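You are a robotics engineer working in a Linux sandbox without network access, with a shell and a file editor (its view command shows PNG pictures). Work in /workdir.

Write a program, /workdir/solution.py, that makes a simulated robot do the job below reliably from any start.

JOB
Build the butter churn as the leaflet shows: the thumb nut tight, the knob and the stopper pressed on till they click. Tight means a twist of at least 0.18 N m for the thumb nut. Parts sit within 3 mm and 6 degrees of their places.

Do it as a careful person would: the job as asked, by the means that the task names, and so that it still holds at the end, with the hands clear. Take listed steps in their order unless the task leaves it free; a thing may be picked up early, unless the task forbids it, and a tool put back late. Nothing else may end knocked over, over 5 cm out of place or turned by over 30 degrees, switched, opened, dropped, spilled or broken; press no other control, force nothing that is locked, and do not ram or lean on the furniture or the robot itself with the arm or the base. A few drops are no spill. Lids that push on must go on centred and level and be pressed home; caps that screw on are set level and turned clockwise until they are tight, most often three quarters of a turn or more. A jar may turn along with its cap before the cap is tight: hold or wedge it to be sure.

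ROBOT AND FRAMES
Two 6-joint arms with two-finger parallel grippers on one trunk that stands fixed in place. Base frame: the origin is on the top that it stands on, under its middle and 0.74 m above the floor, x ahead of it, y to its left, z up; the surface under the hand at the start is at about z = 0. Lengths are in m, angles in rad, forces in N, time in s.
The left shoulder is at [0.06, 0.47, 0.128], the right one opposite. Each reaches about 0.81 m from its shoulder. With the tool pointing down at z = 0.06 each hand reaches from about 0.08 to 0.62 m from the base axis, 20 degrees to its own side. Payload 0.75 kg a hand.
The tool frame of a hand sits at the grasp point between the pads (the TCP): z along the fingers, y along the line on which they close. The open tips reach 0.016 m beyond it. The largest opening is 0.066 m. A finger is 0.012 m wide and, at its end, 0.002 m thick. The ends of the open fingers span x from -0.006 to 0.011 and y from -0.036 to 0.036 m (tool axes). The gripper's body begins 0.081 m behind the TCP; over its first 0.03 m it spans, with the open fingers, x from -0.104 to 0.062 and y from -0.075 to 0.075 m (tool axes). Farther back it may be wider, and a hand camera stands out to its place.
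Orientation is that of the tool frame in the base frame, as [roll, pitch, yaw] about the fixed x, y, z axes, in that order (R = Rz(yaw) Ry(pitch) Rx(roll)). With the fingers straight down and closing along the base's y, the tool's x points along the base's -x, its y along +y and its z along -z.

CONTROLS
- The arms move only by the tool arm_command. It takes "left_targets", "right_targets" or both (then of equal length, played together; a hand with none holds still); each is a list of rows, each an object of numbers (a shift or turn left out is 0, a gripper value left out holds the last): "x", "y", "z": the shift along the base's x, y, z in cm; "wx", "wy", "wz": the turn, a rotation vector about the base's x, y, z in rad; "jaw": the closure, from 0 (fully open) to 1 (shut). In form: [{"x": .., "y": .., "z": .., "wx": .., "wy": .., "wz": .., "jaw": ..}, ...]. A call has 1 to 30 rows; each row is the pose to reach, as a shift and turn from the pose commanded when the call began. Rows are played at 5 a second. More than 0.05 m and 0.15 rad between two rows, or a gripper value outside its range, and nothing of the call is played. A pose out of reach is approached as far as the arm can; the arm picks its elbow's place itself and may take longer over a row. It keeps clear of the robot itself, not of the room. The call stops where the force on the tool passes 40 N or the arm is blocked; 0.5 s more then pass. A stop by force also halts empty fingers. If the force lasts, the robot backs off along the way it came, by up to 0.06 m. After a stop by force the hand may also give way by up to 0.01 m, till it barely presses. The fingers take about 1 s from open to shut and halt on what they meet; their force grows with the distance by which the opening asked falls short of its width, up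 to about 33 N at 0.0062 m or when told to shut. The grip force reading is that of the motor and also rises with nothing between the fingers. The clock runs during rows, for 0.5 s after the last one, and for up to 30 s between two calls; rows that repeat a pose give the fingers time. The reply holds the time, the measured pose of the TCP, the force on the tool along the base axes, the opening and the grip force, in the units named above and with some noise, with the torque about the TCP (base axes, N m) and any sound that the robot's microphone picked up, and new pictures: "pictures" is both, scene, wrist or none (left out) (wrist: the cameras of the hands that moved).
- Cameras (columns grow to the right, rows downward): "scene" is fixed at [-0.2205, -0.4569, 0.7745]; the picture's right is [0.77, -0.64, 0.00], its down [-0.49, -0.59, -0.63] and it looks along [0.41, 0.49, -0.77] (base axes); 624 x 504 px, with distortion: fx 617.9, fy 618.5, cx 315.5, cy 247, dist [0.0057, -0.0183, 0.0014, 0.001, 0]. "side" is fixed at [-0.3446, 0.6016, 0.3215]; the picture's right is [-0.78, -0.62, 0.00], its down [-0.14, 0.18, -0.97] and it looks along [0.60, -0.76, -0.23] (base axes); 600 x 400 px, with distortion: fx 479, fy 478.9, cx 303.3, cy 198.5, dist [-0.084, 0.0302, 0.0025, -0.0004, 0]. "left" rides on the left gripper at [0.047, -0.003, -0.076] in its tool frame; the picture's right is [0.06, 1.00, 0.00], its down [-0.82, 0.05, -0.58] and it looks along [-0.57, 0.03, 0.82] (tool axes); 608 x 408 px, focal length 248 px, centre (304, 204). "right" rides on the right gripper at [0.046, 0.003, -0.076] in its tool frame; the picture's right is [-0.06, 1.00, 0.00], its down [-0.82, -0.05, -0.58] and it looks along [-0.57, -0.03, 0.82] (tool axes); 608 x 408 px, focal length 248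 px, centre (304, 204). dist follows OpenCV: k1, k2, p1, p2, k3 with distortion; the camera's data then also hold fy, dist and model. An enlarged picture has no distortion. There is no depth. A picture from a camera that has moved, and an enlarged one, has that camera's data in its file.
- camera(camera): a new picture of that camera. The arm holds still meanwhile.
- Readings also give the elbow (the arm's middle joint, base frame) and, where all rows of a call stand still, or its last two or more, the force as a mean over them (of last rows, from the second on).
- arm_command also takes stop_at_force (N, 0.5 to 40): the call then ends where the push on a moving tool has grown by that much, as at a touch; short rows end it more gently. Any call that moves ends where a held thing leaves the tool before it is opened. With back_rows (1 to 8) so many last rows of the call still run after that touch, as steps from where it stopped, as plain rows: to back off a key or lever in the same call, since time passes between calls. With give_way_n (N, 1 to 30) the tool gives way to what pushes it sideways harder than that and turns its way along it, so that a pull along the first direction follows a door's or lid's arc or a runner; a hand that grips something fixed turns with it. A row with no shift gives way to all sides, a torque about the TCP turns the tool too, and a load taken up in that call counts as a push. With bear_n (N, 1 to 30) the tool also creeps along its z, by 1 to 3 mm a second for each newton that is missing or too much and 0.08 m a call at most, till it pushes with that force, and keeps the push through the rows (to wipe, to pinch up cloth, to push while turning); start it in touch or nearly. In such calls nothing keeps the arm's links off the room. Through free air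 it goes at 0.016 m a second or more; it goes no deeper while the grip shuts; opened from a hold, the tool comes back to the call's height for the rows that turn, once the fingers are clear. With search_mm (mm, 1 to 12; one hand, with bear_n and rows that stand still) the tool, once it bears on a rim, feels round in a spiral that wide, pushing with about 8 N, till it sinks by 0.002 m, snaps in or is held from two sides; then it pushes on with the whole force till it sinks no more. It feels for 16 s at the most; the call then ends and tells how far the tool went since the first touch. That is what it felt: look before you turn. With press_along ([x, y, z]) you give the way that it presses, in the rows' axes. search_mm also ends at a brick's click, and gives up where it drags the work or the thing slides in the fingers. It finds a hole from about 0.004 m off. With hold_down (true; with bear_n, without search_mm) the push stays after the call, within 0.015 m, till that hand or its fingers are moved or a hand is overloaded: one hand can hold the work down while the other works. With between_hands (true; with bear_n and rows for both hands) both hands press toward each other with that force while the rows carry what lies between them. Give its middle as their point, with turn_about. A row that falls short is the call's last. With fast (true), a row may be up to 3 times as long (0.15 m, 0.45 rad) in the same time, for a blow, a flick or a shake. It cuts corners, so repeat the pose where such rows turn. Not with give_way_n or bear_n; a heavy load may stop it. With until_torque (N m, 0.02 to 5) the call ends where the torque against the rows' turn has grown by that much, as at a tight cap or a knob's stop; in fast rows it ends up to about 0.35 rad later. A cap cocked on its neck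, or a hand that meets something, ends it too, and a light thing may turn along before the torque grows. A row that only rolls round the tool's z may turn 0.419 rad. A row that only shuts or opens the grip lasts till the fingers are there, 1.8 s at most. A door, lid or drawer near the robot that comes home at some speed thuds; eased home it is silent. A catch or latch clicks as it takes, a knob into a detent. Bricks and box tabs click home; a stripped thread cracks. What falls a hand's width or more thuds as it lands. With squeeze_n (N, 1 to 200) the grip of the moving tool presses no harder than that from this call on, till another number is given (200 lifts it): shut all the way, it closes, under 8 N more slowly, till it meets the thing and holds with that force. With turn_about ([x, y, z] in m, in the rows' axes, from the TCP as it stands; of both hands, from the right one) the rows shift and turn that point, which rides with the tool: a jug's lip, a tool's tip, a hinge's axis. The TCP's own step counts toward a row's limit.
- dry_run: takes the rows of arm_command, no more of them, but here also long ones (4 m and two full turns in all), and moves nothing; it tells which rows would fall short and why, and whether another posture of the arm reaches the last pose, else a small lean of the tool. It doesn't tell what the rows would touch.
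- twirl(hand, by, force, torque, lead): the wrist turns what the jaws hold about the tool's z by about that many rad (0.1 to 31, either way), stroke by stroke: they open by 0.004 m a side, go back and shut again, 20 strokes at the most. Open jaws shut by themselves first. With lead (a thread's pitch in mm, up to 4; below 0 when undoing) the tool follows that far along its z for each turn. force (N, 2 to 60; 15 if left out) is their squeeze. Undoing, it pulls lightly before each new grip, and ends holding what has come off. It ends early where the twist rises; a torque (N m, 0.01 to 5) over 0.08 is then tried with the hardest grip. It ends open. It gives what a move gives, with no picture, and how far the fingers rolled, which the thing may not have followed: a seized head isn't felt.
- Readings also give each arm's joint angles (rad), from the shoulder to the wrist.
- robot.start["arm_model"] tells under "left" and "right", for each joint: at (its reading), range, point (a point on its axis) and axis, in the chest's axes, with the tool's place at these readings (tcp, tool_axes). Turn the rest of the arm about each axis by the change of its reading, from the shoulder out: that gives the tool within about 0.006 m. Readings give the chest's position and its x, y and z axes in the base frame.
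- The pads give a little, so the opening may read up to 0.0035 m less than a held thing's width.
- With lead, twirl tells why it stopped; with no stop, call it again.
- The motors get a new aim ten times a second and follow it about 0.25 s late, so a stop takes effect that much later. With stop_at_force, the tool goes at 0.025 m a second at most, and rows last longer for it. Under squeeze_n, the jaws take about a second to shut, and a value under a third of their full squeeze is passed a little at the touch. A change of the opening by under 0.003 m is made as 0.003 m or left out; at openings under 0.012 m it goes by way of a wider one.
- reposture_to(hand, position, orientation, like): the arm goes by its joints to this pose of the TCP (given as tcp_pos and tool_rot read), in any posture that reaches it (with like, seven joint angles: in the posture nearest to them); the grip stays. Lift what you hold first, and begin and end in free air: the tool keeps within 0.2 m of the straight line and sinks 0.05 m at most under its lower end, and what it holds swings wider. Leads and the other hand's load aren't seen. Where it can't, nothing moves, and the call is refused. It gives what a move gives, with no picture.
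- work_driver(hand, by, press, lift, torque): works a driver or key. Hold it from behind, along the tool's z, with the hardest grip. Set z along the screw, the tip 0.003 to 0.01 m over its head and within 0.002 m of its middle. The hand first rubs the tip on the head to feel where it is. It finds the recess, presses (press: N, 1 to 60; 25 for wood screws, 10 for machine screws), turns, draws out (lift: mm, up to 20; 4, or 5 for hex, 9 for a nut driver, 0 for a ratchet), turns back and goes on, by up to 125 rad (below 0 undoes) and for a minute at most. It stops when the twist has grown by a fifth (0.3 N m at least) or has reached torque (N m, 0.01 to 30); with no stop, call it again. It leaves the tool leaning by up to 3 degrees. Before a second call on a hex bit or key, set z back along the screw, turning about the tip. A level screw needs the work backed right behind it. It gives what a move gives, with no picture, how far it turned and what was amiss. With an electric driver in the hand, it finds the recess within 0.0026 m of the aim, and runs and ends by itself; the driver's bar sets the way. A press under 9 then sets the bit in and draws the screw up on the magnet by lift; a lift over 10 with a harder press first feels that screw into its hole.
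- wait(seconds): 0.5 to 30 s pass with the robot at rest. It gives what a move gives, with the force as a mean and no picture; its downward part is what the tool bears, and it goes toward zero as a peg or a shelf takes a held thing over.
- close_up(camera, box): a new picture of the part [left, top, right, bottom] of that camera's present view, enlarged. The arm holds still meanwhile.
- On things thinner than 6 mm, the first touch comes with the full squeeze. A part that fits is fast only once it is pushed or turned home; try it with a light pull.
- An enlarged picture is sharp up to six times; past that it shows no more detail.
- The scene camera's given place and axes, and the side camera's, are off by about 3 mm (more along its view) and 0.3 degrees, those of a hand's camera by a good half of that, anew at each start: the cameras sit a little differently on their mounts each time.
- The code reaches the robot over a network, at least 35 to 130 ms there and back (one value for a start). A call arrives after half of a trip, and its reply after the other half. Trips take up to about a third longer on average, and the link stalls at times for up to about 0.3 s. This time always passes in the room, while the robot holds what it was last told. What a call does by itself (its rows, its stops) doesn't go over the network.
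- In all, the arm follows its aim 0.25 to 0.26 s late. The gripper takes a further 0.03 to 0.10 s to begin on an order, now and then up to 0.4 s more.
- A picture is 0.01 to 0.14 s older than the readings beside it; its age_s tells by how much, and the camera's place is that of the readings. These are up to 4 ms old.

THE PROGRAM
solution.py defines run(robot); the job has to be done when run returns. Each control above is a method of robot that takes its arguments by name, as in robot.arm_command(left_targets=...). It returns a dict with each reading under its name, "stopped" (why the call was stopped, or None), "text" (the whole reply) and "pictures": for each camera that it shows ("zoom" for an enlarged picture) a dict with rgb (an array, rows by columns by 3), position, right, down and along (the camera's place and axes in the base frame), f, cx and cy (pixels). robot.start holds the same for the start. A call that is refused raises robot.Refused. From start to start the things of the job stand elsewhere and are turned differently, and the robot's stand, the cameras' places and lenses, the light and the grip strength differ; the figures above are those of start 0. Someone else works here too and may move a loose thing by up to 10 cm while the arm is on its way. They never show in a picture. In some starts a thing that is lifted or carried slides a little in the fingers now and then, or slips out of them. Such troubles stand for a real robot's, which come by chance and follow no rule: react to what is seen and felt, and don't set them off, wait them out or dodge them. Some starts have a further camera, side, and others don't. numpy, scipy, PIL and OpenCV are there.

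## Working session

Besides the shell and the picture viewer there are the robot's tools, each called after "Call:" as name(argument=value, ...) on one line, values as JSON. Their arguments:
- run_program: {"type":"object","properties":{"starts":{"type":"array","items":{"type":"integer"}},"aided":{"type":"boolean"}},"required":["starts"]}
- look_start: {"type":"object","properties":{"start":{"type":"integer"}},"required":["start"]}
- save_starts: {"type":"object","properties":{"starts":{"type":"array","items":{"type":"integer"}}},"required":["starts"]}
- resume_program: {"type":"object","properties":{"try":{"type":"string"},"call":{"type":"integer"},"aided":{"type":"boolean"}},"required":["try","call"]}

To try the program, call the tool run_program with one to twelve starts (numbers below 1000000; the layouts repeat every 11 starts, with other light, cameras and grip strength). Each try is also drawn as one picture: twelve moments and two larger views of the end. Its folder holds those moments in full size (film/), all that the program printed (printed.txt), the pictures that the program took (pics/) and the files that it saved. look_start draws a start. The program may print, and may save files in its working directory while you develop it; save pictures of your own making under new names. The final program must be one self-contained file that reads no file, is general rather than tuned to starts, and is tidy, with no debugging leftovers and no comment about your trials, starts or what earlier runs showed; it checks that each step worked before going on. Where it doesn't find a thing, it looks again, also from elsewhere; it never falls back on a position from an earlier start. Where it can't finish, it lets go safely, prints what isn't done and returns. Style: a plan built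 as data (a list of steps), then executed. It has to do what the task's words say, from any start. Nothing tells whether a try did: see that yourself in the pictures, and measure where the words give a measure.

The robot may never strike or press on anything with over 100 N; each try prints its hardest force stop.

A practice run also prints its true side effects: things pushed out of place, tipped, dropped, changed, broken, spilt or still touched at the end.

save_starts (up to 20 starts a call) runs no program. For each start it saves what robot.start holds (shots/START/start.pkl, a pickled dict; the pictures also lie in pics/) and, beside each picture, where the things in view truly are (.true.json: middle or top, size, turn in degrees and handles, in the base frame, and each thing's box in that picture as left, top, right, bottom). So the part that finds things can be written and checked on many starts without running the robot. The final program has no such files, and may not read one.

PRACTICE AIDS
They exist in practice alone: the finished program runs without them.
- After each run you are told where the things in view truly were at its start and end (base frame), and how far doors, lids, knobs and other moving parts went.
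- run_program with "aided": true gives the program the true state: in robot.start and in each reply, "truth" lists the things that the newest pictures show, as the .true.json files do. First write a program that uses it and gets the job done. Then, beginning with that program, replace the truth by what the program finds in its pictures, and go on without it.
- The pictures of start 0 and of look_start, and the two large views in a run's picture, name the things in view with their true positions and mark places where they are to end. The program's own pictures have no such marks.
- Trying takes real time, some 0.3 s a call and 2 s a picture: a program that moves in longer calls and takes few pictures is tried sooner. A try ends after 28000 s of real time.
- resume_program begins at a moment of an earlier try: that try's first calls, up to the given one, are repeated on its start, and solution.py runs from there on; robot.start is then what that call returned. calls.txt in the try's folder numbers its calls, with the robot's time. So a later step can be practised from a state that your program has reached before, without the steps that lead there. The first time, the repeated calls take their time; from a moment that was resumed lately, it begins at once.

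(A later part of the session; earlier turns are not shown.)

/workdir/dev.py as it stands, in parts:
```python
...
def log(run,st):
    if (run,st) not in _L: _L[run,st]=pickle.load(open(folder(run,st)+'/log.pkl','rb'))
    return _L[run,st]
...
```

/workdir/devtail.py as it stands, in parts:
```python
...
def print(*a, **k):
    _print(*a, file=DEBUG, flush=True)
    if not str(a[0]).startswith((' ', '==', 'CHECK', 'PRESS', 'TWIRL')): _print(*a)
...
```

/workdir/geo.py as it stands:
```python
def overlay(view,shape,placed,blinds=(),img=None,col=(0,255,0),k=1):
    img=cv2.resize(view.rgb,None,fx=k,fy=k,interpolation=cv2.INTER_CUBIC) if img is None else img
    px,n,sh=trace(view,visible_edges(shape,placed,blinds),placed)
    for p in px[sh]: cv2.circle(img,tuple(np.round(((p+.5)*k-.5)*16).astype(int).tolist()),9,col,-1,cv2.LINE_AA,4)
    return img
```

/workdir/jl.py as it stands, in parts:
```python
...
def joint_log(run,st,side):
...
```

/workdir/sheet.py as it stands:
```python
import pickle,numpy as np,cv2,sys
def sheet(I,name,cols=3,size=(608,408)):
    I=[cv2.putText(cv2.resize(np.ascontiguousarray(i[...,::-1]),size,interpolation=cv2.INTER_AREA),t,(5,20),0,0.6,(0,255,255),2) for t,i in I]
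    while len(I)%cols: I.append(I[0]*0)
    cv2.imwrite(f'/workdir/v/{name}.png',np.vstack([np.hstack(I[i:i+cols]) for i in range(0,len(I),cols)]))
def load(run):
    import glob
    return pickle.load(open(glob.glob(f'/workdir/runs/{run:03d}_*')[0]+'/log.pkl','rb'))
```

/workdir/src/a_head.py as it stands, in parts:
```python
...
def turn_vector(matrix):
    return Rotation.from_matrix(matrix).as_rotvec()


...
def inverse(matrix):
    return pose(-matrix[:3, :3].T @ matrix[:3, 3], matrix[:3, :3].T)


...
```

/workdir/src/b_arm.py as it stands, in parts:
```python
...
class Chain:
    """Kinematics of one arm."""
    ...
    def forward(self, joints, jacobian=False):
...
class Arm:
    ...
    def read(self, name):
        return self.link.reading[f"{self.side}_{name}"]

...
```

```bash
cd /workdir && cat src/i_build.py; cat dev.py show.py mock.py
```

```text
# ---------------------------------------------------------------- taking parts and building them in

TIP_REACH = 16 * MM


def yaw_of(tool):
    return np.arctan2(-tool[0, 1], tool[1, 1])


class Task:
    """One step of the plan as it is carried out."""

    def __init__(self, bench, step):
        self.bench, self.step = bench, step
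        self.hand, self.thing = bench.hands[step.hand], bench.things[step.part]

    def choose(self, options, spared, opening=None):
        """The cheapest choice of (cost, choice, poses) whose poses the hand reaches, clear of all but the spared."""
        hand, ranked = self.hand, []
        for cost, choice, goals in options:
            path = [hand.solve(goal, margin=0.02) for goal in goals]
            if all(joints is not None for joints in path):
                gap = self.bench.gaps(hand, path, spared, opening).min()
                if gap > -8 * MM:
                    ranked.append((cost + max(12 - gap / MM, 0) / 3 + max(map(hand.strain, path)), choice, goals))
        for _, choice, goals in sorted(ranked, key=lambda option: option[0])[:12]:
            try:
                path = self.bench.route(hand, goals[0], opening)
                if hand.permits(path + hand.line(goals[-1], 20 * MM, path[-1])):
                    return choice
            except Setback:
                continue
        raise Setback(f"no pose of the {hand.side} hand suits the {self.thing.name}")

    def align(self, aim, point, watch, tolerance, tries=3):
        """Moves, looks and corrects till a point of the tool is in line with where the aim has it."""
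        hand = self.hand
        for _ in range(tries):
            goal = aim()
            if np.linalg.norm(turn_vector(goal[:3, :3] @ hand.pose[:3, :3].T)) < 1.2 * DEG:
                goal = shifted(hand.pose, apply(goal, point()) - apply(hand.pose, point()))
            hand.move(goal, 12 * MM)
            watch()
            error = apply(aim(), point()) - apply(hand.pose, point())
            if np.linalg.norm(error[:2]) < tolerance and abs(error[2]) < 1.5 * MM:
                return


class Shifting(Task):
    OPENING = 28 * MM

    def pinch(self, angle, side, lean, shift):
        rotation = hand_rotation(angle + side * 90 * DEG, lean)
        tips = self.thing.centre + turn(UP * angle)[:, 0] * self.thing.shape.face_radii.mean() - UP * 14 * MM + shift
        return pose(tips - rotation @ [3 * MM, 0, TIP_REACH], rotation)

    def way(self, margin):
        """The shift that brings the pot so far inside its limits."""
        place, low, high = self.thing.centre[:2], np.array(self.step.low) * MM, np.array(self.step.high) * MM
        return np.r_[np.where((place < low) | (place > high), np.clip(place, low + margin, high - margin) - place, 0), 0]

    def slide(self):
        bench, hand, pot = self.bench, self.hand, self.thing
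        way, options = self.way(10 * MM), []
        for choice in itertools.product(np.arange(0, 360, 30) * DEG, (1, -1), (0, 12 * DEG)):
            goals = [self.pinch(*choice, shift) for shift in (UP * 80 * MM, 0, way)]
            options.append((2 * abs(unit(way) @ goals[0][:3, 0]) + 0.3 * abs(yaw_of(goals[0])) + choice[2], choice, goals))
        choice = self.choose(options, bench.stack, self.OPENING)
        bench.travel(hand, self.pinch(*choice, UP * 80 * MM), self.OPENING)
        expected = pot.centre
        if not bench.sight(hand, pot, 20 * MM) or np.linalg.norm(pot.centre - expected) > 15 * MM:
            return
        hand.move(self.pinch(*choice, 0), 12 * MM)
        hand.grip(0, 25)
        if hand.opening < 6 * MM:
            hand.move(shifted(hand.pose, way), 4 * MM, learn=False)
            bench.shift_with(pot, Snapshot(hand), shifted(pot.pose, way))
            pot.stay += 1
        hand.grip(self.OPENING)
        hand.move(shifted(hand.pose, UP * 80 * MM), 15 * MM)

    def perform(self):
        for _ in range(4):
            self.bench.search(self.hand, [self.thing], POT_LOOKOUTS)
            if not self.way(0).any():
                return
            self.slide()


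class Fitting(Task):
    def __init__(self, bench, step):
        super().__init__(bench, step)
        self.onto, self.guide = bench.things[step.onto], bench.things[step.guide or step.onto]
        self.grip, self.opening = step.grip, (step.grip.width + 16) * MM
        self.yaw = self.lean = self.angle = 0.0

    # ------------------------------------------------------------ taking

    def grasp(self, lift, yaw, lean):
        placed = self.thing.pose
        rotation = hand_rotation(yaw + (heading(placed) if self.grip.yaws else 0), lean)
        tips = apply(placed, UP * (self.grip.tips * MM + lift))
        return pose(tips - rotation @ [self.grip.pad * MM, 0, TIP_REACH], rotation)

    def hover_over_part(self, lift):
        """Brings the open hand over the part, wherever it now is."""
        bench, hand, thing = self.bench, self.hand, self.thing
        for _ in range(5):
            if thing.frame is None:
                bench.survey(hand)
            options = []
            for rank, lean in enumerate(np.array(self.grip.leans) * DEG):
                for yaw in np.array(self.grip.yaws or range(-120, 121, 20)) * DEG:
                    goals = [self.grasp(height, yaw, lean) for height in (lift, 0)]
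                    twist = yaw_of(goals[0]) if self.grip.facing is None else wrap(yaw - self.grip.facing * DEG)
                    options.append((0.5 * rank + abs(twist), (yaw, lean), goals))
            self.yaw, self.lean = self.choose(options, [thing], self.opening)
            bench.travel(hand, self.grasp(lift, self.yaw, self.lean), self.opening)
            expected = thing.centre
            if not bench.sight(hand, thing, 20 * MM, np.pi if thing.shape.radius < 20 * MM else 20 * DEG):
                thing.frame = None
            elif np.linalg.norm(thing.centre - expected) < 25 * MM:
                return
        raise Setback(f"the {thing.name} isn't where it is looked for")

    def watch_part(self):
        view = self.hand.look(self.thing.surroundings(8 * MM, max(self.thing.shape.face[2] - 70 * MM, 0)))
        if not self.bench.see(view, self.thing, 5 * MM, 3 * MM, 1.5 * DEG, 6 * DEG):
            raise Setback(f"the {self.thing.name} is no longer under the hand")

    def take(self):
        bench, hand, thing, grip = self.bench, self.hand, self.thing, self.grip
        over = thing.shape.height - grip.tips * MM + 5 * MM
        self.hover_over_part(over + 25 * MM)
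        for lift, tolerance in ((over, 2.5 * MM), (0, 0.9 * MM)):
            self.align(lambda: self.grasp(lift, self.yaw, self.lean), lambda: UP * TIP_REACH, self.watch_part, tolerance)
        stood = thing.pose
        hand.grip(0, grip.squeeze)
        if not -5 * MM < hand.opening - grip.width * MM < 2.5 * MM:
            raise Setback(f"the fingers missed the {thing.name}")
        hand.held = thing
        thing.place(hand, stood)
        thing.local = shifted(thing.local, [0, -apply(thing.local, UP * grip.tips * MM)[1], 0])
        if thing.name == "shaft":
            bench.holders.append(stood[:3, 3])
        hand.move(shifted(hand.pose, UP * 40 * MM), 10 * MM)
        self.watch_held(hand.look(thing.surroundings(6 * MM)))

    def watch_held(self, view):
        """Finds how the part sits in the fingers."""
        for span, slack, tilt in ((1.5 * MM, 1.5 * MM, 0.7 * DEG), (6 * MM, 8 * MM, 6 * DEG)):
            if self.bench.see(view, self.thing, span, slack, tilt, 4 * tilt):
                return
        raise Setback(f"the {self.thing.name} isn't seen in the fingers")

    # ------------------------------------------------------------ building in

    def seat(self, height=0.0, angle=None):
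        """The part's pose at a height over its seat."""
        angle = (self.angle if angle is None else angle) + (heading(self.onto.pose) if self.step.keyed else 0)
        return pose(apply(self.onto.pose, np.array(self.step.seat) * MM + UP * height), turn(UP * angle))

    def carry(self, height, angle=None):
        return self.seat(height, angle) @ inverse(self.thing.local)

    def offset(self):
        """Where the part's foot is, counted from its seat."""
        return self.thing.pose[:3, 3] - self.seat()[:3, 3]

    def over_stack(self):
        return max(member.foot + member.shape.height for member in self.bench.stack) - self.onto.foot - self.step.seat[2] * MM

    def stand_off(self, angle=None):
        goal = self.carry(self.over_stack() + 22 * MM, angle)
        return shifted(goal, turn(UP * yaw_of(goal))[:, 0] * self.step.aside * MM)

    def choose_angle(self):
        step, options = self.step, []
        for angle in np.arange(0, 360, 60 if step.keyed else 15) * DEG:
            goals = [self.stand_off(angle), self.carry(self.over_stack(), angle), self.carry(step.release * MM, angle)]
            cost = abs(yaw_of(goals[0])) if step.heading is None else abs(wrap(angle - step.heading * DEG))
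            options.append((cost, angle, goals))
        spared = [member for member in self.bench.stack
                  if np.linalg.norm((member.centre - self.seat()[:3, 3])[:2]) < member.shape.radius]
        self.angle = self.choose(options, spared)

    def inspect_stack(self):
        """Looks at the pot or its lid, then closer at the guide; tells whether they are where they were."""
        bench, hand, guide = self.bench, self.hand, self.guide
        base = bench.things["lid" if bench.things["lid"] in bench.stack else "pot"]
        if self.thing.name != "lid" and not bench.sight(hand, base, 25 * MM, 15 * DEG):
            return False
        if guide is base:
            return True
        view = hand.look(guide.surroundings(14 * MM, max(guide.shape.height - 55 * MM, 0)))
        if self.thing.name == "lid":
            return bench.see(view, guide, 8 * MM, 2 * MM, 0.7 * DEG, 10 * DEG)
        guide.place(view.frame, shifted(guide.pose, base.pose[:3, 3] + UP * (guide.foot - base.foot) - guide.pose[:3, 3]))
        return bench.see(view, guide, 5 * MM, 1.5 * MM, 0.7 * DEG, np.pi, alone=True)

    def hover_over_stack(self):
        bench, hand = self.bench, self.hand
        for _ in range(4):
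            self.choose_angle()
            bench.travel(hand, self.stand_off())
            expected = self.seat()
            if not self.inspect_stack():
                bench.search(hand, [bench.things["lid" if bench.things["lid"] in bench.stack else "pot"]], POT_LOOKOUTS)
            elif np.linalg.norm(self.seat()[:3, 3] - expected[:3, 3]) < 25 * MM:
                self.choose_angle()
                return
        raise Setback("the churn isn't where it is looked for")

    def watch_both(self):
        """Sees the held part and its guide in one view."""
        thing, guide = self.thing, self.guide
        circle = disc(np.clip(thing.shape.radius + 8 * MM, 20 * MM, 30 * MM))
        points = apply(thing.pose, [(x, y, z) for x, y in circle for z in (-20 * MM, min(thing.shape.height, 35 * MM))])
        if len(guide.shape.face_radii):
            points = np.vstack([points, guide.centre + np.c_[disc(guide.shape.face_radii[0]), np.zeros(24)]])
        view = self.hand.look(points)
        self.watch_held(view)
        if not self.bench.see(view, guide, 3.5 * MM, 1 * MM, 0.5 * DEG, 4 * DEG):
            print(f"the {guide.name} is hidden")

    def line_up(self, height, tolerance, tries):
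        self.align(lambda: self.carry(height), lambda: self.thing.local[:3, 3], self.watch_both, tolerance, tries)

    def lower(self, height, stride, **options):
        """Takes the part straight down."""
        self.hand.move(shifted(self.hand.pose, UP * height - self.offset()), stride, **options)

    def pass_gate(self, gate):
        for _ in range(4):
            self.line_up(gate + 2.5 * MM, 0.45 * MM, 4)
            self.lower(gate - 5 * MM, 2.5 * MM, learn=False)
            self.watch_both()
            if self.offset()[2] < gate - 2.5 * MM:
                return
        raise Setback(f"the {self.thing.name} doesn't go in")

    def let_go(self):
        bench, hand, thing = self.bench, self.hand, self.thing
        hand.grip((self.grip.width + 10) * MM)
        hand.held = None
        thing.foot = self.onto.foot + self.step.seat[2] * MM
        thing.place(Snapshot(hand), self.seat())
        thing.stay += 1
        bench.stack.append(thing)
        rise = self.over_stack() + self.seat()[2, 3] + 12 * MM - apply(hand.pose, UP * TIP_REACH)[2]
        hand.move(shifted(hand.pose, UP * rise), 12 * MM, learn=False)

    def press(self):
        hand = self.hand
        self.lower(0, 3 * MM, learn=False)
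        print("PRESS", self.offset() / MM, hand.link.reading["text"][:200])
        hand.send([hand.command] * 10, bear_n=20, press_along=[0, 0, -1])
        print("PRESS", self.offset() / MM, hand.link.reading["text"][:400])

    def screw(self):
        hand = self.hand
        self.line_up(self.step.gates[0] * MM + 2.5 * MM, 0.45 * MM, 4)
        self.lower(self.step.gates[0] * MM - 3 * MM, 2.5 * MM, learn=False)
        for _ in range(3):
            reply = hand.call("twirl", hand=hand.side, by=12.0, force=15, torque=0.25, lead=1.5)
            hand.forget_command()
            print("TWIRL", self.offset() / MM, reply["text"][:600])
            hand.look(self.guide.surroundings(60 * MM, 120 * MM))

    def build_in(self):
        step = self.step
        self.hover_over_stack()
        self.line_up(self.over_stack() + 6 * MM, 1.2 * MM, 3)
        if step.finish == "screw":
            self.screw()
        else:
            for gate in step.gates:
                self.pass_gate(gate * MM)
            if step.finish == "press":
                self.press()
            else:
                self.lower(step.release * MM, 8 * MM, learn=False)
        self.let_go()

    def check(self):
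        """Sees that the part sits on its seat."""
        bench, thing = self.bench, self.thing
        view = self.hand.look(thing.surroundings(10 * MM, max(thing.shape.face[2] - 70 * MM, 0)))
        if not bench.see(view, thing, 5 * MM, 6 * MM, 2 * DEG, 10 * DEG, alone=True):
            print(f"the {thing.name} isn't seen on its seat")
        print("CHECK", thing.name, np.round(self.offset() / MM, 1))

    def perform(self):
        self.bench.rest(self.bench.other(self.hand))
        self.take()
        self.build_in()
        self.check()


def run(robot):
    bench = Bench(robot)
    try:
        left, right = bench.hands["left"], bench.hands["right"]
        bench.survey(left)
        bench.survey(right)
        for step in PLAN:
            (Shifting if isinstance(step, Shift) else Fitting)(bench, step).perform()
    except Setback as setback:
        print("not done:", setback)
import pickle,glob,time,sys,json,os
for f in sorted(glob.glob('/workdir/src/*.py'))+['/workdir/geo.py']: exec(compile(open(f).read(),f,'exec'))
from sheet import sheet
np.set_printoptions(suppress=True,linewidth=200,precision=3)
I4=np.eye(4)
def folder(run,st): return f'/workdir/runs/{run:03d}_start{st}'
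_L={}
def log(run,st):
    if (run,st) not in _L: _L[run,st]=pickle.load(open(folder(run,st)+'/log.pkl','rb'))
    return _L[run,st]
def picture(run,st,n,cam=None):
    files=sorted([f for f in glob.glob(folder(run,st)+'/pics/*.png') if '/000_' not in f],key=lambda f:int(f.split('/')[-1].split('_')[0]))
    f=files[[e['n'] for e in log(run,st)['log'] if e['name'] in('camera','close_up')].index(n)]
    return dict(json.load(open(f[:-3]+'json')),rgb=cv2.imread(f)[...,::-1].copy())
def view_of(run,st,f):
    v=View(picture(run,st,f['n'])); v.cover([apply(f['mount'],o) for o in Fingers(f['opening']).outlines]); return v
def shape_of(f): return SHAPES[f['name'].split()[-1]]
def blinds_of(f): return [(SHAPES[k],p) for k,p in f['blinds']]
def shown(run,st,n,k=1,draw=True):
    fs={f['name']:f for f in log(run,st)['fits'] if f['n']==n and f['count']}; img=None
    for f,col in zip(fs.values(),((0,255,0),(255,0,255),(0,255,255))):
        if draw: img=overlay(view_of(run,st,f),shape_of(f),f['pose'],blinds_of(f),img,col,k)
    return (f'{st}#{n} '+' '.join(f"{a[:7]} {f['score']:.2f}" for a,f in fs.items()), picture(run,st,n)['rgb'] if img is None else img)
# show.py run start:n[r] ...   (r = raw)
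exec(open('/workdir/dev.py').read())
run=int(sys.argv[1]); I=[]
for a in sys.argv[2:]:
    st,ns=a.split(':')
    for n in ns.split(','): I.append(shown(run,int(st),int(n.rstrip('r')),draw=not n.endswith('r')))
sheet(I,'a',2 if len(I)<=6 else 3)
import sys,glob,pickle,json,time,traceback
for f in sorted(glob.glob('src/*.py')): exec(compile(open(f).read(),f,'exec'))
np.set_printoptions(suppress=True,linewidth=200,precision=3)
NAMES={'churn pot':'pot','churn shaft':'shaft','wooden dasher':'dasher','blue spacer':'spacer','churn lid':'lid','white bush':'bush','red crank':'crank','steel washer':'washer','green stopper':'stopper','thumb nut':'nut','black knob':'knob'}
def true_pose(t):
    n=NAMES[t['name']]; T=pose([*t['centre'][:2],t['foot_top_z'][0]],turn(UP*t['yaw']*DEG))
    if n=='crank': T=T@pose([-0.027,0,0])
    if n in('dasher','shaft'): T=T@pose(rotation=turn(UP*30*DEG))
    return T
class Mock:
    class Refused(Exception): pass
    def __init__(s,st):
        s.start=pickle.load(open(f'shots/{st}/start.pkl','rb')); s.r=dict(s.start); s.W=[]; s.held={}; s.n=0
        for f in glob.glob(f'shots/{st}/pics/*.true.json'):
            d=json.load(open(f))
            for t in (d if isinstance(d,list) else d['things']):
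                if t['name'] in NAMES and not any(np.allclose(true_pose(t),w[1],atol=.003) for w in s.W): s.W.append([NAMES[t['name']],true_pose(t)])
        s.ch={k:Chain(s.start,k) for k in('left','right')}; s.q={k:np.array(s.start[k+'_joint angles'])[JOINTS] for k in s.ch}
        s.m={k:inverse(s.ch[k].forward(s.q[k]))@View(s.start['pictures'][k]).given for k in s.ch}
    def reply(s): return dict(s.r,stopped=None,text='click',pictures={})
    def arm_command(s,left_targets=None,right_targets=None,**kw):
        s.n+=1
        for k,rows in(('left',left_targets),('right',right_targets)):
            if not rows: continue
            assert len(rows)<=30; O=s.ch[k].forward(s.q[k]); P=O
            for r in rows:
                T=pose(O[:3,3]+np.array([r['x'],r['y'],r['z']])/100,turn([r['wx'],r['wy'],r['wz']])@O[:3,:3])
                if np.linalg.norm(T[:3,3]-P[:3,3])>.05 or np.linalg.norm(turn_vector(T[:3,:3]@P[:3,:3].T))>.15: raise s.Refused('long row')
                P=T; s.q[k]=s.ch[k].solve(T,s.q[k]); s.r['clock']+=.2
                if k in s.held: s.held[k][0][1]=T@s.held[k][1]
            if 'jaw' in r:
                if r['jaw']==1:
                    w=min(s.W,key=lambda w:np.linalg.norm(apply(w[1],SHAPES[w[0]].face)-T[:3,3]))
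                    g=[p.grip for p in PLAN if p.part.endswith(w[0]) and w[0]!='pot']
                    if g and np.linalg.norm(w[1][:2,3]-T[:2,3])<.02: s.held[k]=(w,inverse(T)@w[1]); s.r[k+'_grip_width']=g[0].width*MM
                    else:
                        s.r[k+'_grip_width']=0.0
                        if w[0]=='pot': s.held[k]=(w,inverse(T)@w[1]); print('drag yaw',round(yaw_of(T)/DEG),end=' ')
                else:
                    s.r[k+'_grip_width']=(1-r['jaw'])*WIDEST
                    if k in s.held:
                        w=s.held.pop(k)[0]; w[1]=w[1] if w[0]=='pot' else TASK.seat()
            s.r[k+'_tcp_pos']=T[:3,3]; s.r[k+'_tool_rot']=Rotation.from_matrix(T[:3,:3]).as_euler('xyz'); s.r[k+'_joint angles']=np.insert(s.q[k],2,0)
        s.r['clock']+=.5; return s.reply()
    def dry_run(s,**kw): return dict(text='every row is in reach')
    def twirl(s,**kw): return s.reply()
    def wait(s,**kw): return s.reply()
    def camera(s,camera,box=None):
        s.pics+=1; C=s.ch[camera].forward(s.q[camera])@s.m[camera]
        if box: assert 0<=box[0]<box[2]<=608 and 0<=box[1]<box[3]<=408,box
        p=dict(s.start['pictures'][camera],position=C[:3,3],right=C[:3,0],down=C[:3,1],along=C[:3,2]); p['rgb']=p['rgb'][::8,::8]
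        return dict(pictures={camera:p,'zoom':p},text='')
    close_up=camera; pics=0
def locate(view,shape,guess,span,*a,**k):
    cam=view.frame.pose; out=[Fit(inverse(cam)@T,.8,200,1) for n,T in M.W if SHAPES[n] is shape]
    out=[f for f in out if np.linalg.norm(apply(f.pose,shape.face)-apply(guess,shape.face))<span*1.4+.004]
    return out
HALF_DEADBAND*=1e-3
Arm.learn_band=lambda *a:None
_p=Fitting.perform
def perf(s):
    global TASK; TASK=s; _p(s); print(f'{s.thing.name[:7]} {s.g0/DEG:.0f}/{s.lean/DEG:.0f}>{yaw_of(s.hand.pose)/DEG:.0f}'+(f' h{heading(s.thing.pose)/DEG:.0f}' if s.thing.name in('lid','crank') else ''),end='|')
Fitting.perform=perf
_t=Fitting.take
def tk(s): _t(s); s.g0=yaw_of(s.hand.pose)
Fitting.take=tk
_print=print
def print(*a,**k):
    if not str(a[0])[:5] in('CHECK','PRESS','TWIRL'): _print(*a,**k)
for st in map(int,sys.argv[1:]):
    M=Mock(st); t0=time.time(); print(st,len(M.W),end=': ')
    run(M); print(f"clock {M.r['clock']:.0f} pics {M.pics} cpu {time.time()-t0:.0f}")
```

View /workdir/v/a.png

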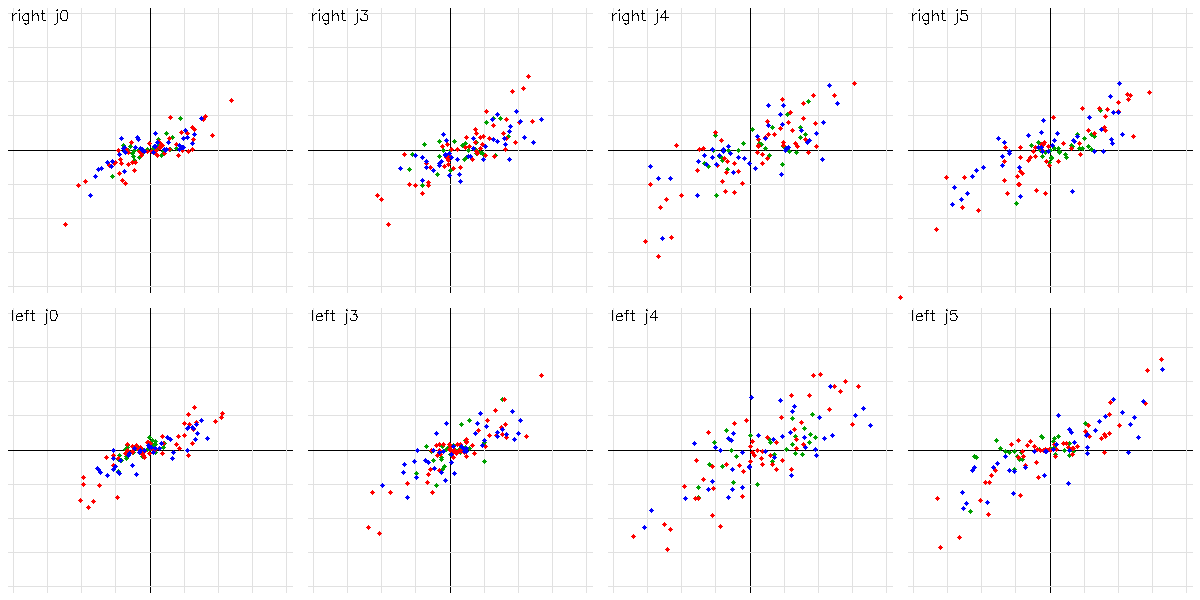

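View /workdir/start0/pics/000_scene.png

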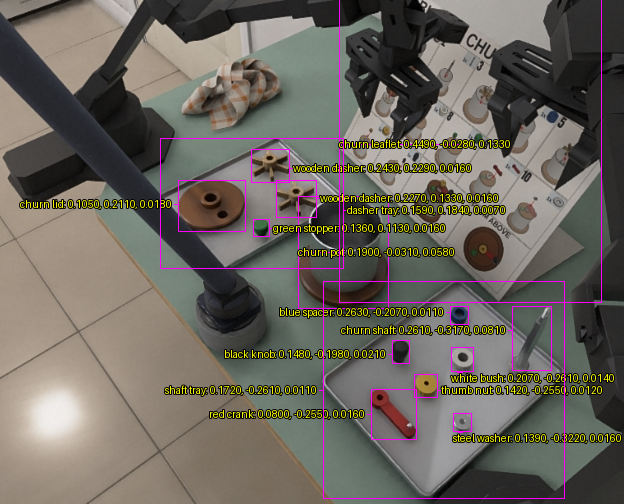

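```bash
cd /workdir && cat j3.py j2.py jl.py; tail -60 solution.py; ls runs; cat runs/010_start3/debug.txt | tail -80
```

```text
import pickle,numpy as np,cv2
D=pickle.load(open('runs/012_start9/log.pkl','rb'))
S=300; img=np.full((S*2,S*4,3),255,np.uint8); k=S/2/22e-3
for r,s in enumerate(('right','left')):
  for c,j in enumerate((0,3,4,5)):
    o=np.array([S*(c+.5),S*(r+.5)])
    for g in np.arange(-20,21,5)*1e-3:
        cl=(0,0,0) if abs(g)<1e-9 else (225,225,225)
        cv2.line(img,(int(o[0]+g*k),int(o[1]-S/2+8)),(int(o[0]+g*k),int(o[1]+S/2-8)),cl); cv2.line(img,(int(o[0]-S/2+8),int(o[1]+g*k)),(int(o[0]+S/2-8),int(o[1]+g*k)),cl)
    cv2.putText(img,f'{s} j{j}',(int(o[0]-140),int(o[1]-130)),0,.5,(0,0,0))
    for a,b in zip(D[4:],D[5:]):
        if isinstance(b[0],tuple):
            tag,ds=b[0]; peak=a[2][s][0][j]+(ds[0][j] if tag=='pulse' else ds[-1][j]); lead=peak-a[2][s][1][j]; dq=b[2][s][1][j]-a[2][s][1][j]
            cv2.circle(img,(int(o[0]+lead*k),int(o[1]-dq*k)),2,{'pulse':(255,0,0),'stair':(0,160,0)}.get(tag,(0,0,255)),-1)
cv2.imwrite('v/a.png',img)
import pickle,numpy as np,cv2
D=pickle.load(open('runs/012_start9/log.pkl','rb'))
W,Hh=1200,190; img=np.full((Hh*6,W,3),255,np.uint8)
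for j in range(6):
    for s,col,off in(('right',(0,0,220),0),):
        c=np.array([d[2][s][0][j] for d in D[3:]]); q=np.array([d[2][s][1][j] for d in D[3:]]); z=c[0]; sc=Hh*.45/np.abs(np.r_[c,q]-z).max()
        x=np.linspace(10,W-10,len(c))
        for v,cl in((c,(160,160,160)),(q,col)):
            P=np.c_[x,Hh*(j+.5)-(v-z)*sc].astype(np.int32); cv2.polylines(img,[P],False,cl,1,cv2.LINE_AA)
            for p in P: cv2.circle(img,tuple(p.tolist()),2,cl,-1)
        cv2.putText(img,f'j{j} full scale {Hh*.45/sc*1e3:.0f} mrad',(W-260,Hh*j+15),0,.5,(0,0,0))
cv2.imwrite('v/a.png',img)
np.set_printoptions(suppress=True,linewidth=200,precision=1)
for d in D[3:20]: print(round(d[1],1),(d[2]['right'][0]-d[2]['right'][1])*1e3,(d[2]['left'][0]-d[2]['left'][1])*1e3)
exec(open('dev.py').read())
def joint_log(run,st,side):
    S=pickle.load(open(f'shots/{st%11}/start.pkl','rb')); ch=Chain(S,side); out=[]; L=log(run,st)['log']
    def rj(r): return ch.solve(pose(r[side+'_tcp_pos'],Rotation.from_euler('xyz',r[side+'_tool_rot']).as_matrix()),np.array(r[side+'_joint angles'])[JOINTS])
    c=q=rj(S)
    for e in L:
        if e['name']=='arm_command' and side+'_targets' in e['kw']:
            O=ch.forward(c)
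            for r in e['kw'][side+'_targets']: c=ch.solve(pose(O[:3,3]+np.array([r['x'],r['y'],r['z']])/100,turn([r['wx'],r['wy'],r['wz']])@O[:3,:3]),c)
            q2=rj(e['r']); out.append((e['n'],len(e['kw'][side+'_targets']),c,q,q2)); q=q2
    return out
if __name__=='__main__':
    run,st,side,a,b=int(sys.argv[1]),int(sys.argv[2]),sys.argv[3],int(sys.argv[4]),int(sys.argv[5]); pc=None
    for n,k,c,q,q2 in joint_log(run,st,side):
        if a<=n<=b: print(n,k,'dcmd',np.round((c-pc)*1e3,1),'dq',np.round((q2-q)*1e3,1),'lead',np.round((c-q2)*1e3,1))
        pc=c
        shift = goal[:3, 3] - origin[:3, 3]
        spin = turn_vector(goal[:3, :3] @ origin[:3, :3].T)
        length = max(np.linalg.norm(shift) / stride, np.linalg.norm(spin) / 0.06)
        path = []
        for share in self.shares(length, np.linalg.norm(shift) > 12 * MM):
            joints = self.solve(pose(origin[:3, 3] + share * shift, turn(share * spin) @ origin[:3, :3]), joints, -0.005)
            if joints is None:
                raise Setback(f"the {self.side} arm can't reach {np.round(goal[:3, 3], 3)}")
            path.append(joints)
        return path

    def arc(self, start, end):
        """Joint angles along the way on which all joints turn evenly."""
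        jacobians = [self.chain.forward(start + share * (end - start), True)[1] for share in (0, 0.5, 1)]
        speeds = np.abs(np.linalg.norm((np.array(jacobians) @ (end - start)).reshape(3, 2, 3), axis=2)).max(0)
        return [start + share * (end - start) for share in self.shares(max(speeds[0] / 0.03, speeds[1] / 0.11))]

    def permits(self, path):
        """Whether the robot itself finds the whole path within reach."""
        rows = self.rows(path[(len(path) - 1) % 3::3][-30:])
        return "every row is in reach" in self.link.call("dry_run", **{f"{self.side}_targets": rows})["text"]

    def move(self, goal, stride=20 * MM, **options):
        if not self.follow(self.line(goal, stride), **options):
            raise Setback(f"the {self.side} arm was stopped: {self.link.reading['stopped']}")

    def grip(self, opening, squeeze=None):
        self.send([self.command] * 2, opening, **({} if squeeze is None else {"squeeze_n": squeeze}))

import pickle
def run(robot):
    L=Link(robot); A={s:Arm(L,s) for s in('left','right')}; D=[]; rng=np.random.default_rng(1)
    def rec(tag):
        for a in A.values(): a.joints=a.read_joints()
        D.append((tag,L.reading['clock'],{s:(a.command.copy(),a.joints.copy()) for s,a in A.items()}))
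    try:
        for s,T in(('left',pose([.42,.26,.25],hand_rotation(0,18*DEG))),('right',pose([.2,-.045,.2],hand_rotation(0,10*DEG)))):
            a=A[s]; q=a.solve(T); print(s,a.follow(a.arc(a.joints,q)),np.round((a.joints-q)*1e3)); rec('arc')
            try:
                r=L.call('reposture_to',hand=s,position=T[:3,3].tolist(),orientation=Rotation.from_matrix(T[:3,:3]).as_euler('xyz').tolist())
                a.command=q; rec('repost'); print(r['text'][:100],np.round((a.joints-q)*1e3))
            except Setback as e: print(e)
        H=np.array([3.5,17,5,4,5.5,6])*1e-3
        def step(ds,tag):
            kw={s+'_targets':a.rows([a.command+d for d in ds]) for s,a in A.items()}
            L.call('arm_command',**kw)
            for a in A.values(): a.command=a.command+ds[-1]
            rec((tag,[d.copy() for d in ds]))
        for sign in(1,-1):
            step([sign*H*1.5,sign*H*3],'big')
            for t in(.5,.5,.5,1,2,4,8): L.call('wait',seconds=t); rec('wait')
        for sign in(1,-1):
            for k in range(14): step([sign*H*.25],'stair')
        z=np.zeros(6)
        for k in range(50):
            z2=rng.uniform(-1.7,1.7,6)*H; step([z2-z],'rand'); z=z2
        step([-z],'rand')
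        for k in range(40):
            p=rng.uniform(-2,2,6)*H; step([p,p,0*p],'pulse')
    finally: pickle.dump(D,open('log.pkl','wb'))
002_start2
003_start2
004_start2
005_start0
006_start1
007_start1
008_start3
008_start4
008_start5
008_start6
009_start3
009_start6
009_start7
009_start8
009_start9
010_start0
010_start3
010_start7
010_start9
011_start3
011_start9
012_start9cat: runs/010_start3/debug.txt: No such file or directory
```

```bash
cd /workdir && ls runs/010_start3 | head; python3 jl.py 10 3 left 90 130; python3 - <<'E'
exec(open('dev.py').read())
for e in log(10,3)['log']:
    if 103<=e['n']<=112 and e['name']=='arm_command': print(e['n'],e['r']['text'][:700].replace('\n',' | '),'\n')
E
```

```text
calls.txt
film
film.png
log.pkl
pics
printed.txt
solution.py
95 10 dcmd [ 120.2  551.    44.8  -27.1 -429.9 -429.1] dq [ 105.6  513.    64.2  -17.9 -430.5 -439.9] lead [-0.2 24.5 -6.7  0.9 -2.7 -6.9]
97 4 dcmd [ 10.7  61.7 -11.1  13.6 -60.8   4.7] dq [ 13.1  67.   -2.5   7.  -58.4   3.9] lead [ -2.6  19.2 -15.3   7.6  -5.1  -6. ]
99 4 dcmd [  8.7  18.6  29.8 -22.6 -49.1  17.2] dq [ 10.1  17.2  19.1 -19.1 -51.5  20. ] lead [-4.  20.6 -4.6  4.1 -2.8 -8.8]
101 2 dcmd [0. 0. 0. 0. 0. 0.] dq [-0.8  0.8  1.3  0.5 -0.2 -1.2] lead [-3.2 19.8 -5.9  3.5 -2.6 -7.6]
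102 7 dcmd [  -3.7 -109.2  -60.2   -4.7  134.4   15. ] dq [ -1.9 -72.3 -50.8  -3.9 128.9   9.4] lead [ -5.  -17.1 -15.3   2.7   2.9  -2. ]
107 19 dcmd [ 249.4  232.5 -810.9  167.3  141.5 1835.9] dq [ 247.5  232.2 -852.3  153.2  177.9 1848.1] lead [ -3.2 -16.8  26.1  16.9 -33.6 -14.2]
112 7 dcmd [  93.7   98.5 -132.2   -8.4  -38.8   93.3] dq [  94.1   99.6 -137.1   -8.6  -28.7   93.1] lead [ -3.6 -17.9  31.   17.  -43.7 -14. ]
114 1 dcmd [  6.  -36.3  14.9  -5.1  -4.6   5.7] dq [ 5.6  2.  -1.1 -1.6 -4.2  1.6] lead [ -3.2 -56.2  47.1  13.5 -44.2  -9.9]
116 1 dcmd [ 0.9 -7.1 10.9  0.6 -5.  -2.6] dq [ 0.8 -2.1 14.3 -0.8 -5.5  0.2] lead [ -3.1 -61.3  43.6  15.  -43.6 -12.7]
118 5 dcmd [ -3.2  -4.2 107.4   5.7 -97.2 -26. ] dq [  -0.   -12.6  118.7    0.6 -102.7  -17.6] lead [ -6.3 -52.9  32.3  20.  -38.1 -21.1]
107 clock: 101.2 | left_tcp_pos: [0.2401, 0.0007, 0.214] | left_tool_rot: [-3.128, -0.262, -2.073] | left_contact_force: [-5.8, 12.4, -6.2] | left_wrist_torque: [-0.2, -0.17, 0.06] | left_grip_width: 0.0226 | left_grip_force: 18.9 | left_joint angles: [1.124, 0.391, 0.0, 1.098, 0.204, 1.487, 2.192] | left_elbow: [0.1329, 0.317, 0.3828] | right_tcp_pos: [0.2006, -0.3038, 0.2471] | right_tool_rot: [3.124, -0.164, -3.138] | right_contact_force: [3.3, 3.0, 0.4] | right_wrist_torque: [0.02, -0.07, -0.04] | right_grip_width: 0.066 | right_grip_force: 0.1 | right_joint angles: [0.754, -0.4, 0.0, 1.915, 0.127, 1.733, 0.764] | right_elbow: [0.015, -0.512, 0.4282] | left joints allow a turn about the tool's z of: [5.236, -0.873] | chest pos 

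112 clock: 104.3 | left_tcp_pos: [0.2094, -0.0475, 0.2093] | left_tool_rot: [-3.096, -0.299, -2.08] | left_contact_force: [-3.6, 13.8, -4.9] | left_wrist_torque: [0.19, 0.05, -0.07] | left_grip_width: 0.0226 | left_grip_force: 18.6 | left_joint angles: [1.218, 0.494, 0.0, 0.956, 0.197, 1.463, 2.285] | left_elbow: [0.127, 0.287, 0.3641] | right_tcp_pos: [0.2005, -0.3038, 0.2474] | right_tool_rot: [3.122, -0.164, -3.138] | right_contact_force: [3.0, 2.7, 0.4] | right_wrist_torque: [0.0, -0.08, 0.01] | right_grip_width: 0.066 | right_grip_force: 0.0 | right_joint angles: [0.754, -0.4, 0.0, 1.915, 0.127, 1.733, 0.764] | right_elbow: [0.0151, -0.513, 0.4282] | left joints allow a turn about the tool's z of: [5.236, -0.698] | chest posi 
```

```bash
cd /workdir && cat > j4.py <<'E'
exec(open('jl.py').read().split("if __name__")[0])
run,st,side,a,b=int(sys.argv[1]),int(sys.argv[2]),sys.argv[3],int(sys.argv[4]),int(sys.argv[5])
S=pickle.load(open(f'shots/{st%11}/start.pkl','rb')); ch=Chain(S,side); L={e['n']:e for e in log(run,st)['log']}
for n,k,c,q,q2 in joint_log(run,st,side):
    r=L[n]['r']; J=ch.forward(q2,True)[1]; tau=J.T@np.r_[r[side+'_contact_force'],r[side+'_wrist_torque']]
    if a<=n<=b: print(n,'lead',np.round((c-q2)*1e3),'tau',np.round(tau,2),'F',r[side+'_contact_force'],np.round(q2,2))
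E
python3 j4.py 10 3 left 0 130
```

```text
4 lead [-11. -17.  14.  18. -12. -14.] tau [-0.43  0.07 -2.52 -0.11 -1.21 -0.  ] F [4.7, -6.6, 4.2] [ 1.06 -0.31  1.91  0.17  1.64  1.07]
12 lead [-15. -13.  13.  10.  -3. -18.] tau [-0.19 -0.02 -2.17  0.11 -1.53  0.02] F [5.0, -4.5, 2.3] [ 0.75 -0.37  1.92  0.09  1.72  0.75]
95 lead [-0. 25. -7.  1. -3. -7.] tau [-0.39 -0.94 -0.79 -0.07  0.31  0.03] F [1.4, 0.1, 3.8] [0.86 0.15 1.98 0.07 1.29 0.31]
97 lead [ -3.  19. -15.   8.  -5.  -6.] tau [-0.03  0.14  2.55 -0.22  1.84 -0.01] F [-4.4, 6.1, 2.5] [0.87 0.21 1.98 0.07 1.23 0.32]
99 lead [-4. 21. -5.  4. -3. -9.] tau [-0.27 -0.93 -0.98 -0.06  0.11 -0.  ] F [1.7, -0.8, 3.3] [0.88 0.23 2.   0.06 1.18 0.34]
101 lead [-3. 20. -6.  4. -3. -8.] tau [-0.07 -4.24 -4.39  0.18 -0.11 -0.03] F [4.2, -4.9, 13.0] [0.88 0.23 2.   0.06 1.18 0.34]
102 lead [ -5. -17. -15.   3.   3.  -2.] tau [-0.19  1.58  0.62 -0.1  -0.85  0.02] F [1.0, -0.5, -6.3] [0.88 0.16 1.95 0.05 1.31 0.34]
107 lead [ -3. -17.  26.  17. -34. -14.] tau [ 0.43  1.67  4.11 -0.3   2.64 -0.  ] F [-5.8, 12.4, -6.2] [1.12 0.39 1.1  0.21 1.49 2.19]
112 lead [ -4. -18.  31.  17. -44. -14.] tau [-0.13  1.67  4.08 -0.41  3.18 -0.03] F [-3.6, 13.8, -4.9] [1.22 0.49 0.96 0.2  1.46 2.29]
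114 lead [ -3. -56.  47.  13. -44. -10.] tau [-0.9  -1.36 -3.88  0.09 -2.91 -0.01] F [5.8, -13.8, 5.2] [1.22 0.49 0.96 0.2  1.45 2.29]
116 lead [ -3. -61.  44.  15. -44. -13.] tau [-0.64 -0.82 -4.16  0.16 -3.38 -0.02] F [6.2, -16.9, 4.7] [1.22 0.49 0.97 0.19 1.45 2.29]
118 lead [ -6. -53.  32.  20. -38. -21.] tau [-0.7  -0.69 -4.01  0.03 -3.08  0.02] F [5.8, -15.5, 3.3] [1.22 0.48 1.09 0.2  1.35 2.27]
```

```bash
cd /workdir && python3 - <<'E'
exec(open('jl.py').read().split("if __name__")[0])
for st,side in((3,'left'),(3,'right'),(0,'right'),(9,'right')):
  S=pickle.load(open(f'shots/{st%11}/start.pkl','rb')); ch=Chain(S,side); print(st,side)
  for n,k,c,q,q2 in joint_log(10,st,side):
    E=inverse(ch.forward(q2))@ch.forward(c)
    if k>3: print(n,k,'base mm',np.round((ch.forward(c)-ch.forward(q2))[:3,3]*1e3,1),'tool mrad',np.round(turn_vector(E[:3,:3])*1e3),'lead',np.round((c-q2)*1e3),'sg',np.sign(q2-q).astype(int))
E
grep -n "^10[2-9]\|^11[0-2]" runs/010_start3/calls.txt | cut -c1-200
```

```text
3 left
4 17 base mm [-1.7  1.1  0.5] tool mrad [24.  8.  5.] lead [-11. -17.  14.  18. -12. -14.] sg [ 1 -1  1  1 -1  1]
12 7 base mm [-1.4  3.  -0.4] tool mrad [12.  4.  5.] lead [-15. -13.  13.  10.  -3. -18.] sg [-1 -1  1 -1  1 -1]
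95 10 base mm [ 0.7 -1.  -6.3] tool mrad [-4. 15.  5.] lead [-0. 25. -7.  1. -3. -7.] sg [ 1  1  1 -1 -1 -1]
97 4 base mm [ 2.8 -4.2 -3.3] tool mrad [8. 1. 1.] lead [ -3.  19. -15.   8.  -5.  -6.] sg [ 1  1 -1  1 -1  1]
99 4 base mm [ 0.6  0.1 -5.7] tool mrad [ 0. 14.  3.] lead [-4. 21. -5.  4. -3. -9.] sg [ 1  1  1 -1 -1  1]
102 7 base mm [ 4.4 -3.7  8.7] tool mrad [ 14. -27.  -2.] lead [ -5. -17. -15.   3.   3.  -2.] sg [-1 -1 -1 -1  1  1]
107 19 base mm [-1.  -1.4  1.6] tool mrad [11. 28.  7.] lead [ -3. -17.  26.  17. -34. -14.] sg [ 1  1 -1  1  1  1]
112 7 base mm [-0.3 -2.5  1.7] tool mrad [14. 32.  6.] lead [ -4. -18.  31.  17. -44. -14.] sg [ 1  1 -1 -1 -1  1]
118 5 base mm [-0.5  1.4 19.6] tool mrad [34. 52. 14.] lead [ -6. -53.  32.  20. -38. -21.] sg [-1 -1  1  1 -1 -1]
3 right
2 12 base mm [-2.9 -0.8 -0.6] tool mrad [-12.   7.  -6.] lead [ -5. -11.  12.  13.  -3.  -9.] sg [ 1 -1  1  1  1  1]
14 6 base mm [-0.7  0.8 -6.4] tool mrad [ 1. 21. -0.] lead [-10.  10.  15.  17. -12. -13.] sg [ 1  1  1  1 -1  1]
30 11 base mm [-0.8  2.6 -0. ] tool mrad [-8. 11. -6.] lead [-2.  6. -8. 13. -1. -5.] sg [ 1  1 -1  1  1  1]
36 18 base mm [-0.8 -2.2  9.8] tool mrad [ 14. -15.  -8.] lead [  3. -23.   2.  -8.   1.  -5.] sg [ 1  1  1 -1 -1 -1]
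38 9 base mm [ 0.9 -0.3 -4.5] tool mrad [5. 7. 5.] lead [ 1.  7.  4. -7. -6.  7.] sg [-1  1  1 -1 -1  1]
40 12 base mm [ 7.4  0.5 -1.1] tool mrad [9. 8. 6.] lead [ -9.  16. -21. -12.   9.  -1.] sg [-1  1 -1  1  1 -1]
42 8 base mm [1.1 0.7 8. ] tool mrad [ 15. -12.   0.] lead [  2.  -8. -15.  -9.   6.   2.] sg [-1 -1 -1  1  1  1]
44 18 base mm [-2.9 -2.8 16.9] tool mrad [-43.   1.  -7.] lead [ -4. -39.   3.  18.  -4.  -2.] sg [ 1 -1 -1  1  1  1]
50 14 base mm [ 0.  -2.3 -0.9] tool mrad [ -0. -13.  -2.] lead [ -6. -13.  14.  -2. -13.  -8.] sg [-1 -1  1 -1 -1 -1]
52 5 base mm [ 1.4  0.2 -6.4] tool mrad [ 7. 19. -7.] lead [ 0. 22.  4. -4. -6. -5.] sg [-1  1  1 -1 -1 -1]
58 7 base mm [ 0.8  0.  -6.7] tool mrad [ 2. 18. -1.] lead [-3. 24.  3.  2. -9. -5.] sg [-1  1  1 -1 -1 -1]
61 7 base mm [2.7 1.5 5.7] tool mrad [ -5. -26.   4.] lead [ -2. -12.  -9.   0.  -5.   2.] sg [ 1 -1 -1  1  1 -1]
66 15 base mm [0.2 1.9 1.4] tool mrad [-7.  9.  2.] lead [ -4.   6. -14.  11.   5.  -0.] sg [ 1  1 -1 -1  1  1]
76 10 base mm [ 0.5  0.8 -4. ] tool mrad [-7. 12.  1.] lead [ -7.   3.   8.  14. -14.  -8.] sg [ 1 -1  1 -1 -1  1]
88 8 base mm [1.4 2.4 0. ] tool mrad [-14.  10.   2.] lead [-7.  3. -4. 14. -9. -5.] sg [-1 -1 -1 -1  1 -1]
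91 14 base mm [-2.3 -3.2  0. ] tool mrad [-16.   8.  -3.] lead [-17. -16.  14.  15.  -0. -18.] sg [-1 -1  1  1  1 -1]
0 right
2 9 base mm [-0.5  0.4 -0.7] tool mrad [-11.  -2.  -1.] lead [-3. -6.  7.  6. -9. -3.] sg [-1 -1  1  1 -1 -1]
14 6 base mm [-0.5  3.6 -5.4] tool mrad [ 7. 11.  4.] lead [  3.  18.   3.   7. -10.   4.] sg [ 1  1  1  1 -1  1]
26 7 base mm [ 2.5  1.8 -1.3] tool mrad [ 1. -1. -3.] lead [ 0. 10. -6. -2. -4. -3.] sg [-1  1 -1 -1  1 -1]
29 9 base mm [ 1.1  5.2 -0.1] tool mrad [-9.  7. -5.] lead [ -2.  14. -16.  10.  -3.  -5.] sg [ 1  1 -1  1 -1  1]
35 12 base mm [-0.9 -0.8 -3. ] tool mrad [ 8.  2. -5.] lead [ 4. -1. 11. -5. -5. -2.] sg [-1 -1  1 -1  1 -1]
38 13 base mm [0.6 4.9 0.1] tool mrad [-4.  4. -4.] lead [  3.  15. -22.   6.   6.   2.] sg [ 1  1 -1  1 -1  1]
41 13 base mm [-0.3 -1.5 -0.5] tool mrad [ 9. -3. -5.] lead [ 2. -2.  4. -9. -1. -5.] sg [-1 -1  1 -1  1 -1]
9 right
2 8 base mm [-2.7 -0.9  0.6] tool mrad [-6.  3. -6.] lead [-0. -9.  6.  7.  2. -5.] sg [ 1 -1  1  1  1  1]
14 6 base mm [ 0.6  5.5 -3. ] tool mrad [-7.  5. -3.] lead [  2.  15.  -3.   8. -16.  -2.] sg [ 1  1  1  1 -1  1]
28 11 base mm [-0.3  2.3  1.4] tool mrad [-2.  5.  2.] lead [  0.   9. -18.   6.   9.   5.] sg [ 1  1 -1 -1  1  1]
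34 13 base mm [ 1.  -0.2  1.6] tool mrad [-18.   2.   8.] lead [-9. -9.  2.  9. -9. -2.] sg [-1 -1  1 -1 -1 -1]
36 5 base mm [ 1.6  0.9 -4.8] tool mrad [ 4. 13.  0.] lead [-9. 15.  2. 10. -9. -9.] sg [-1  1  1  1 -1  1]
38 7 base mm [ 0.8 -1.1 -4.8] tool mrad [ 3. 13. -4.] lead [-13.  12.   6.  11. -10. -19.] sg [-1  1  1 -1 -1  1]
45 7 base mm [1.3 0.6 5.2] tool mrad [-21.   0.   1.] lead [ -8. -13.  -7.   9.   0.  -9.] sg [ 1 -1 -1 -1  1 -1]
50 16 base mm [-1.6  0.2  1.8] tool mrad [-6.  8. -1.] lead [-0. -2. -3.  9.  2.  1.] sg [ 1  1 -1  1  1  1]
60 9 base mm [-0.1  1.8 -1.8] tool mrad [-1. 11. -2.] lead [-3.  8. -7. 10.  1. -5.] sg [ 1 -1  1 -1 -1  1]
68 4 base mm [ 0.7 -0.7 -7.1] tool mrad [12. 12. -3.] lead [-5. 13.  4.  7. -2. -8.] sg [-1 -1  1  1 -1 -1]
92 4 base mm [-0.8 -0.4  0.2] tool mrad [-14.   5.   0.] lead [ -3. -10.  13.  10. -14.  -4.] sg [ 1 -1  1 -1 -1  1]
102:102 96.3 s arm_command
103:103 96.3 s close_up
104:104 96.7 s dry_run
105:105 96.7 s dry_run
106:106 96.8 s dry_run
107:107 101.2 s arm_command
108:108 101.2 s close_up
109:109 101.6 s close_up
110:110 102.2 s dry_run
111:111 102.3 s dry_run
112:112 104.3 s arm_command
```

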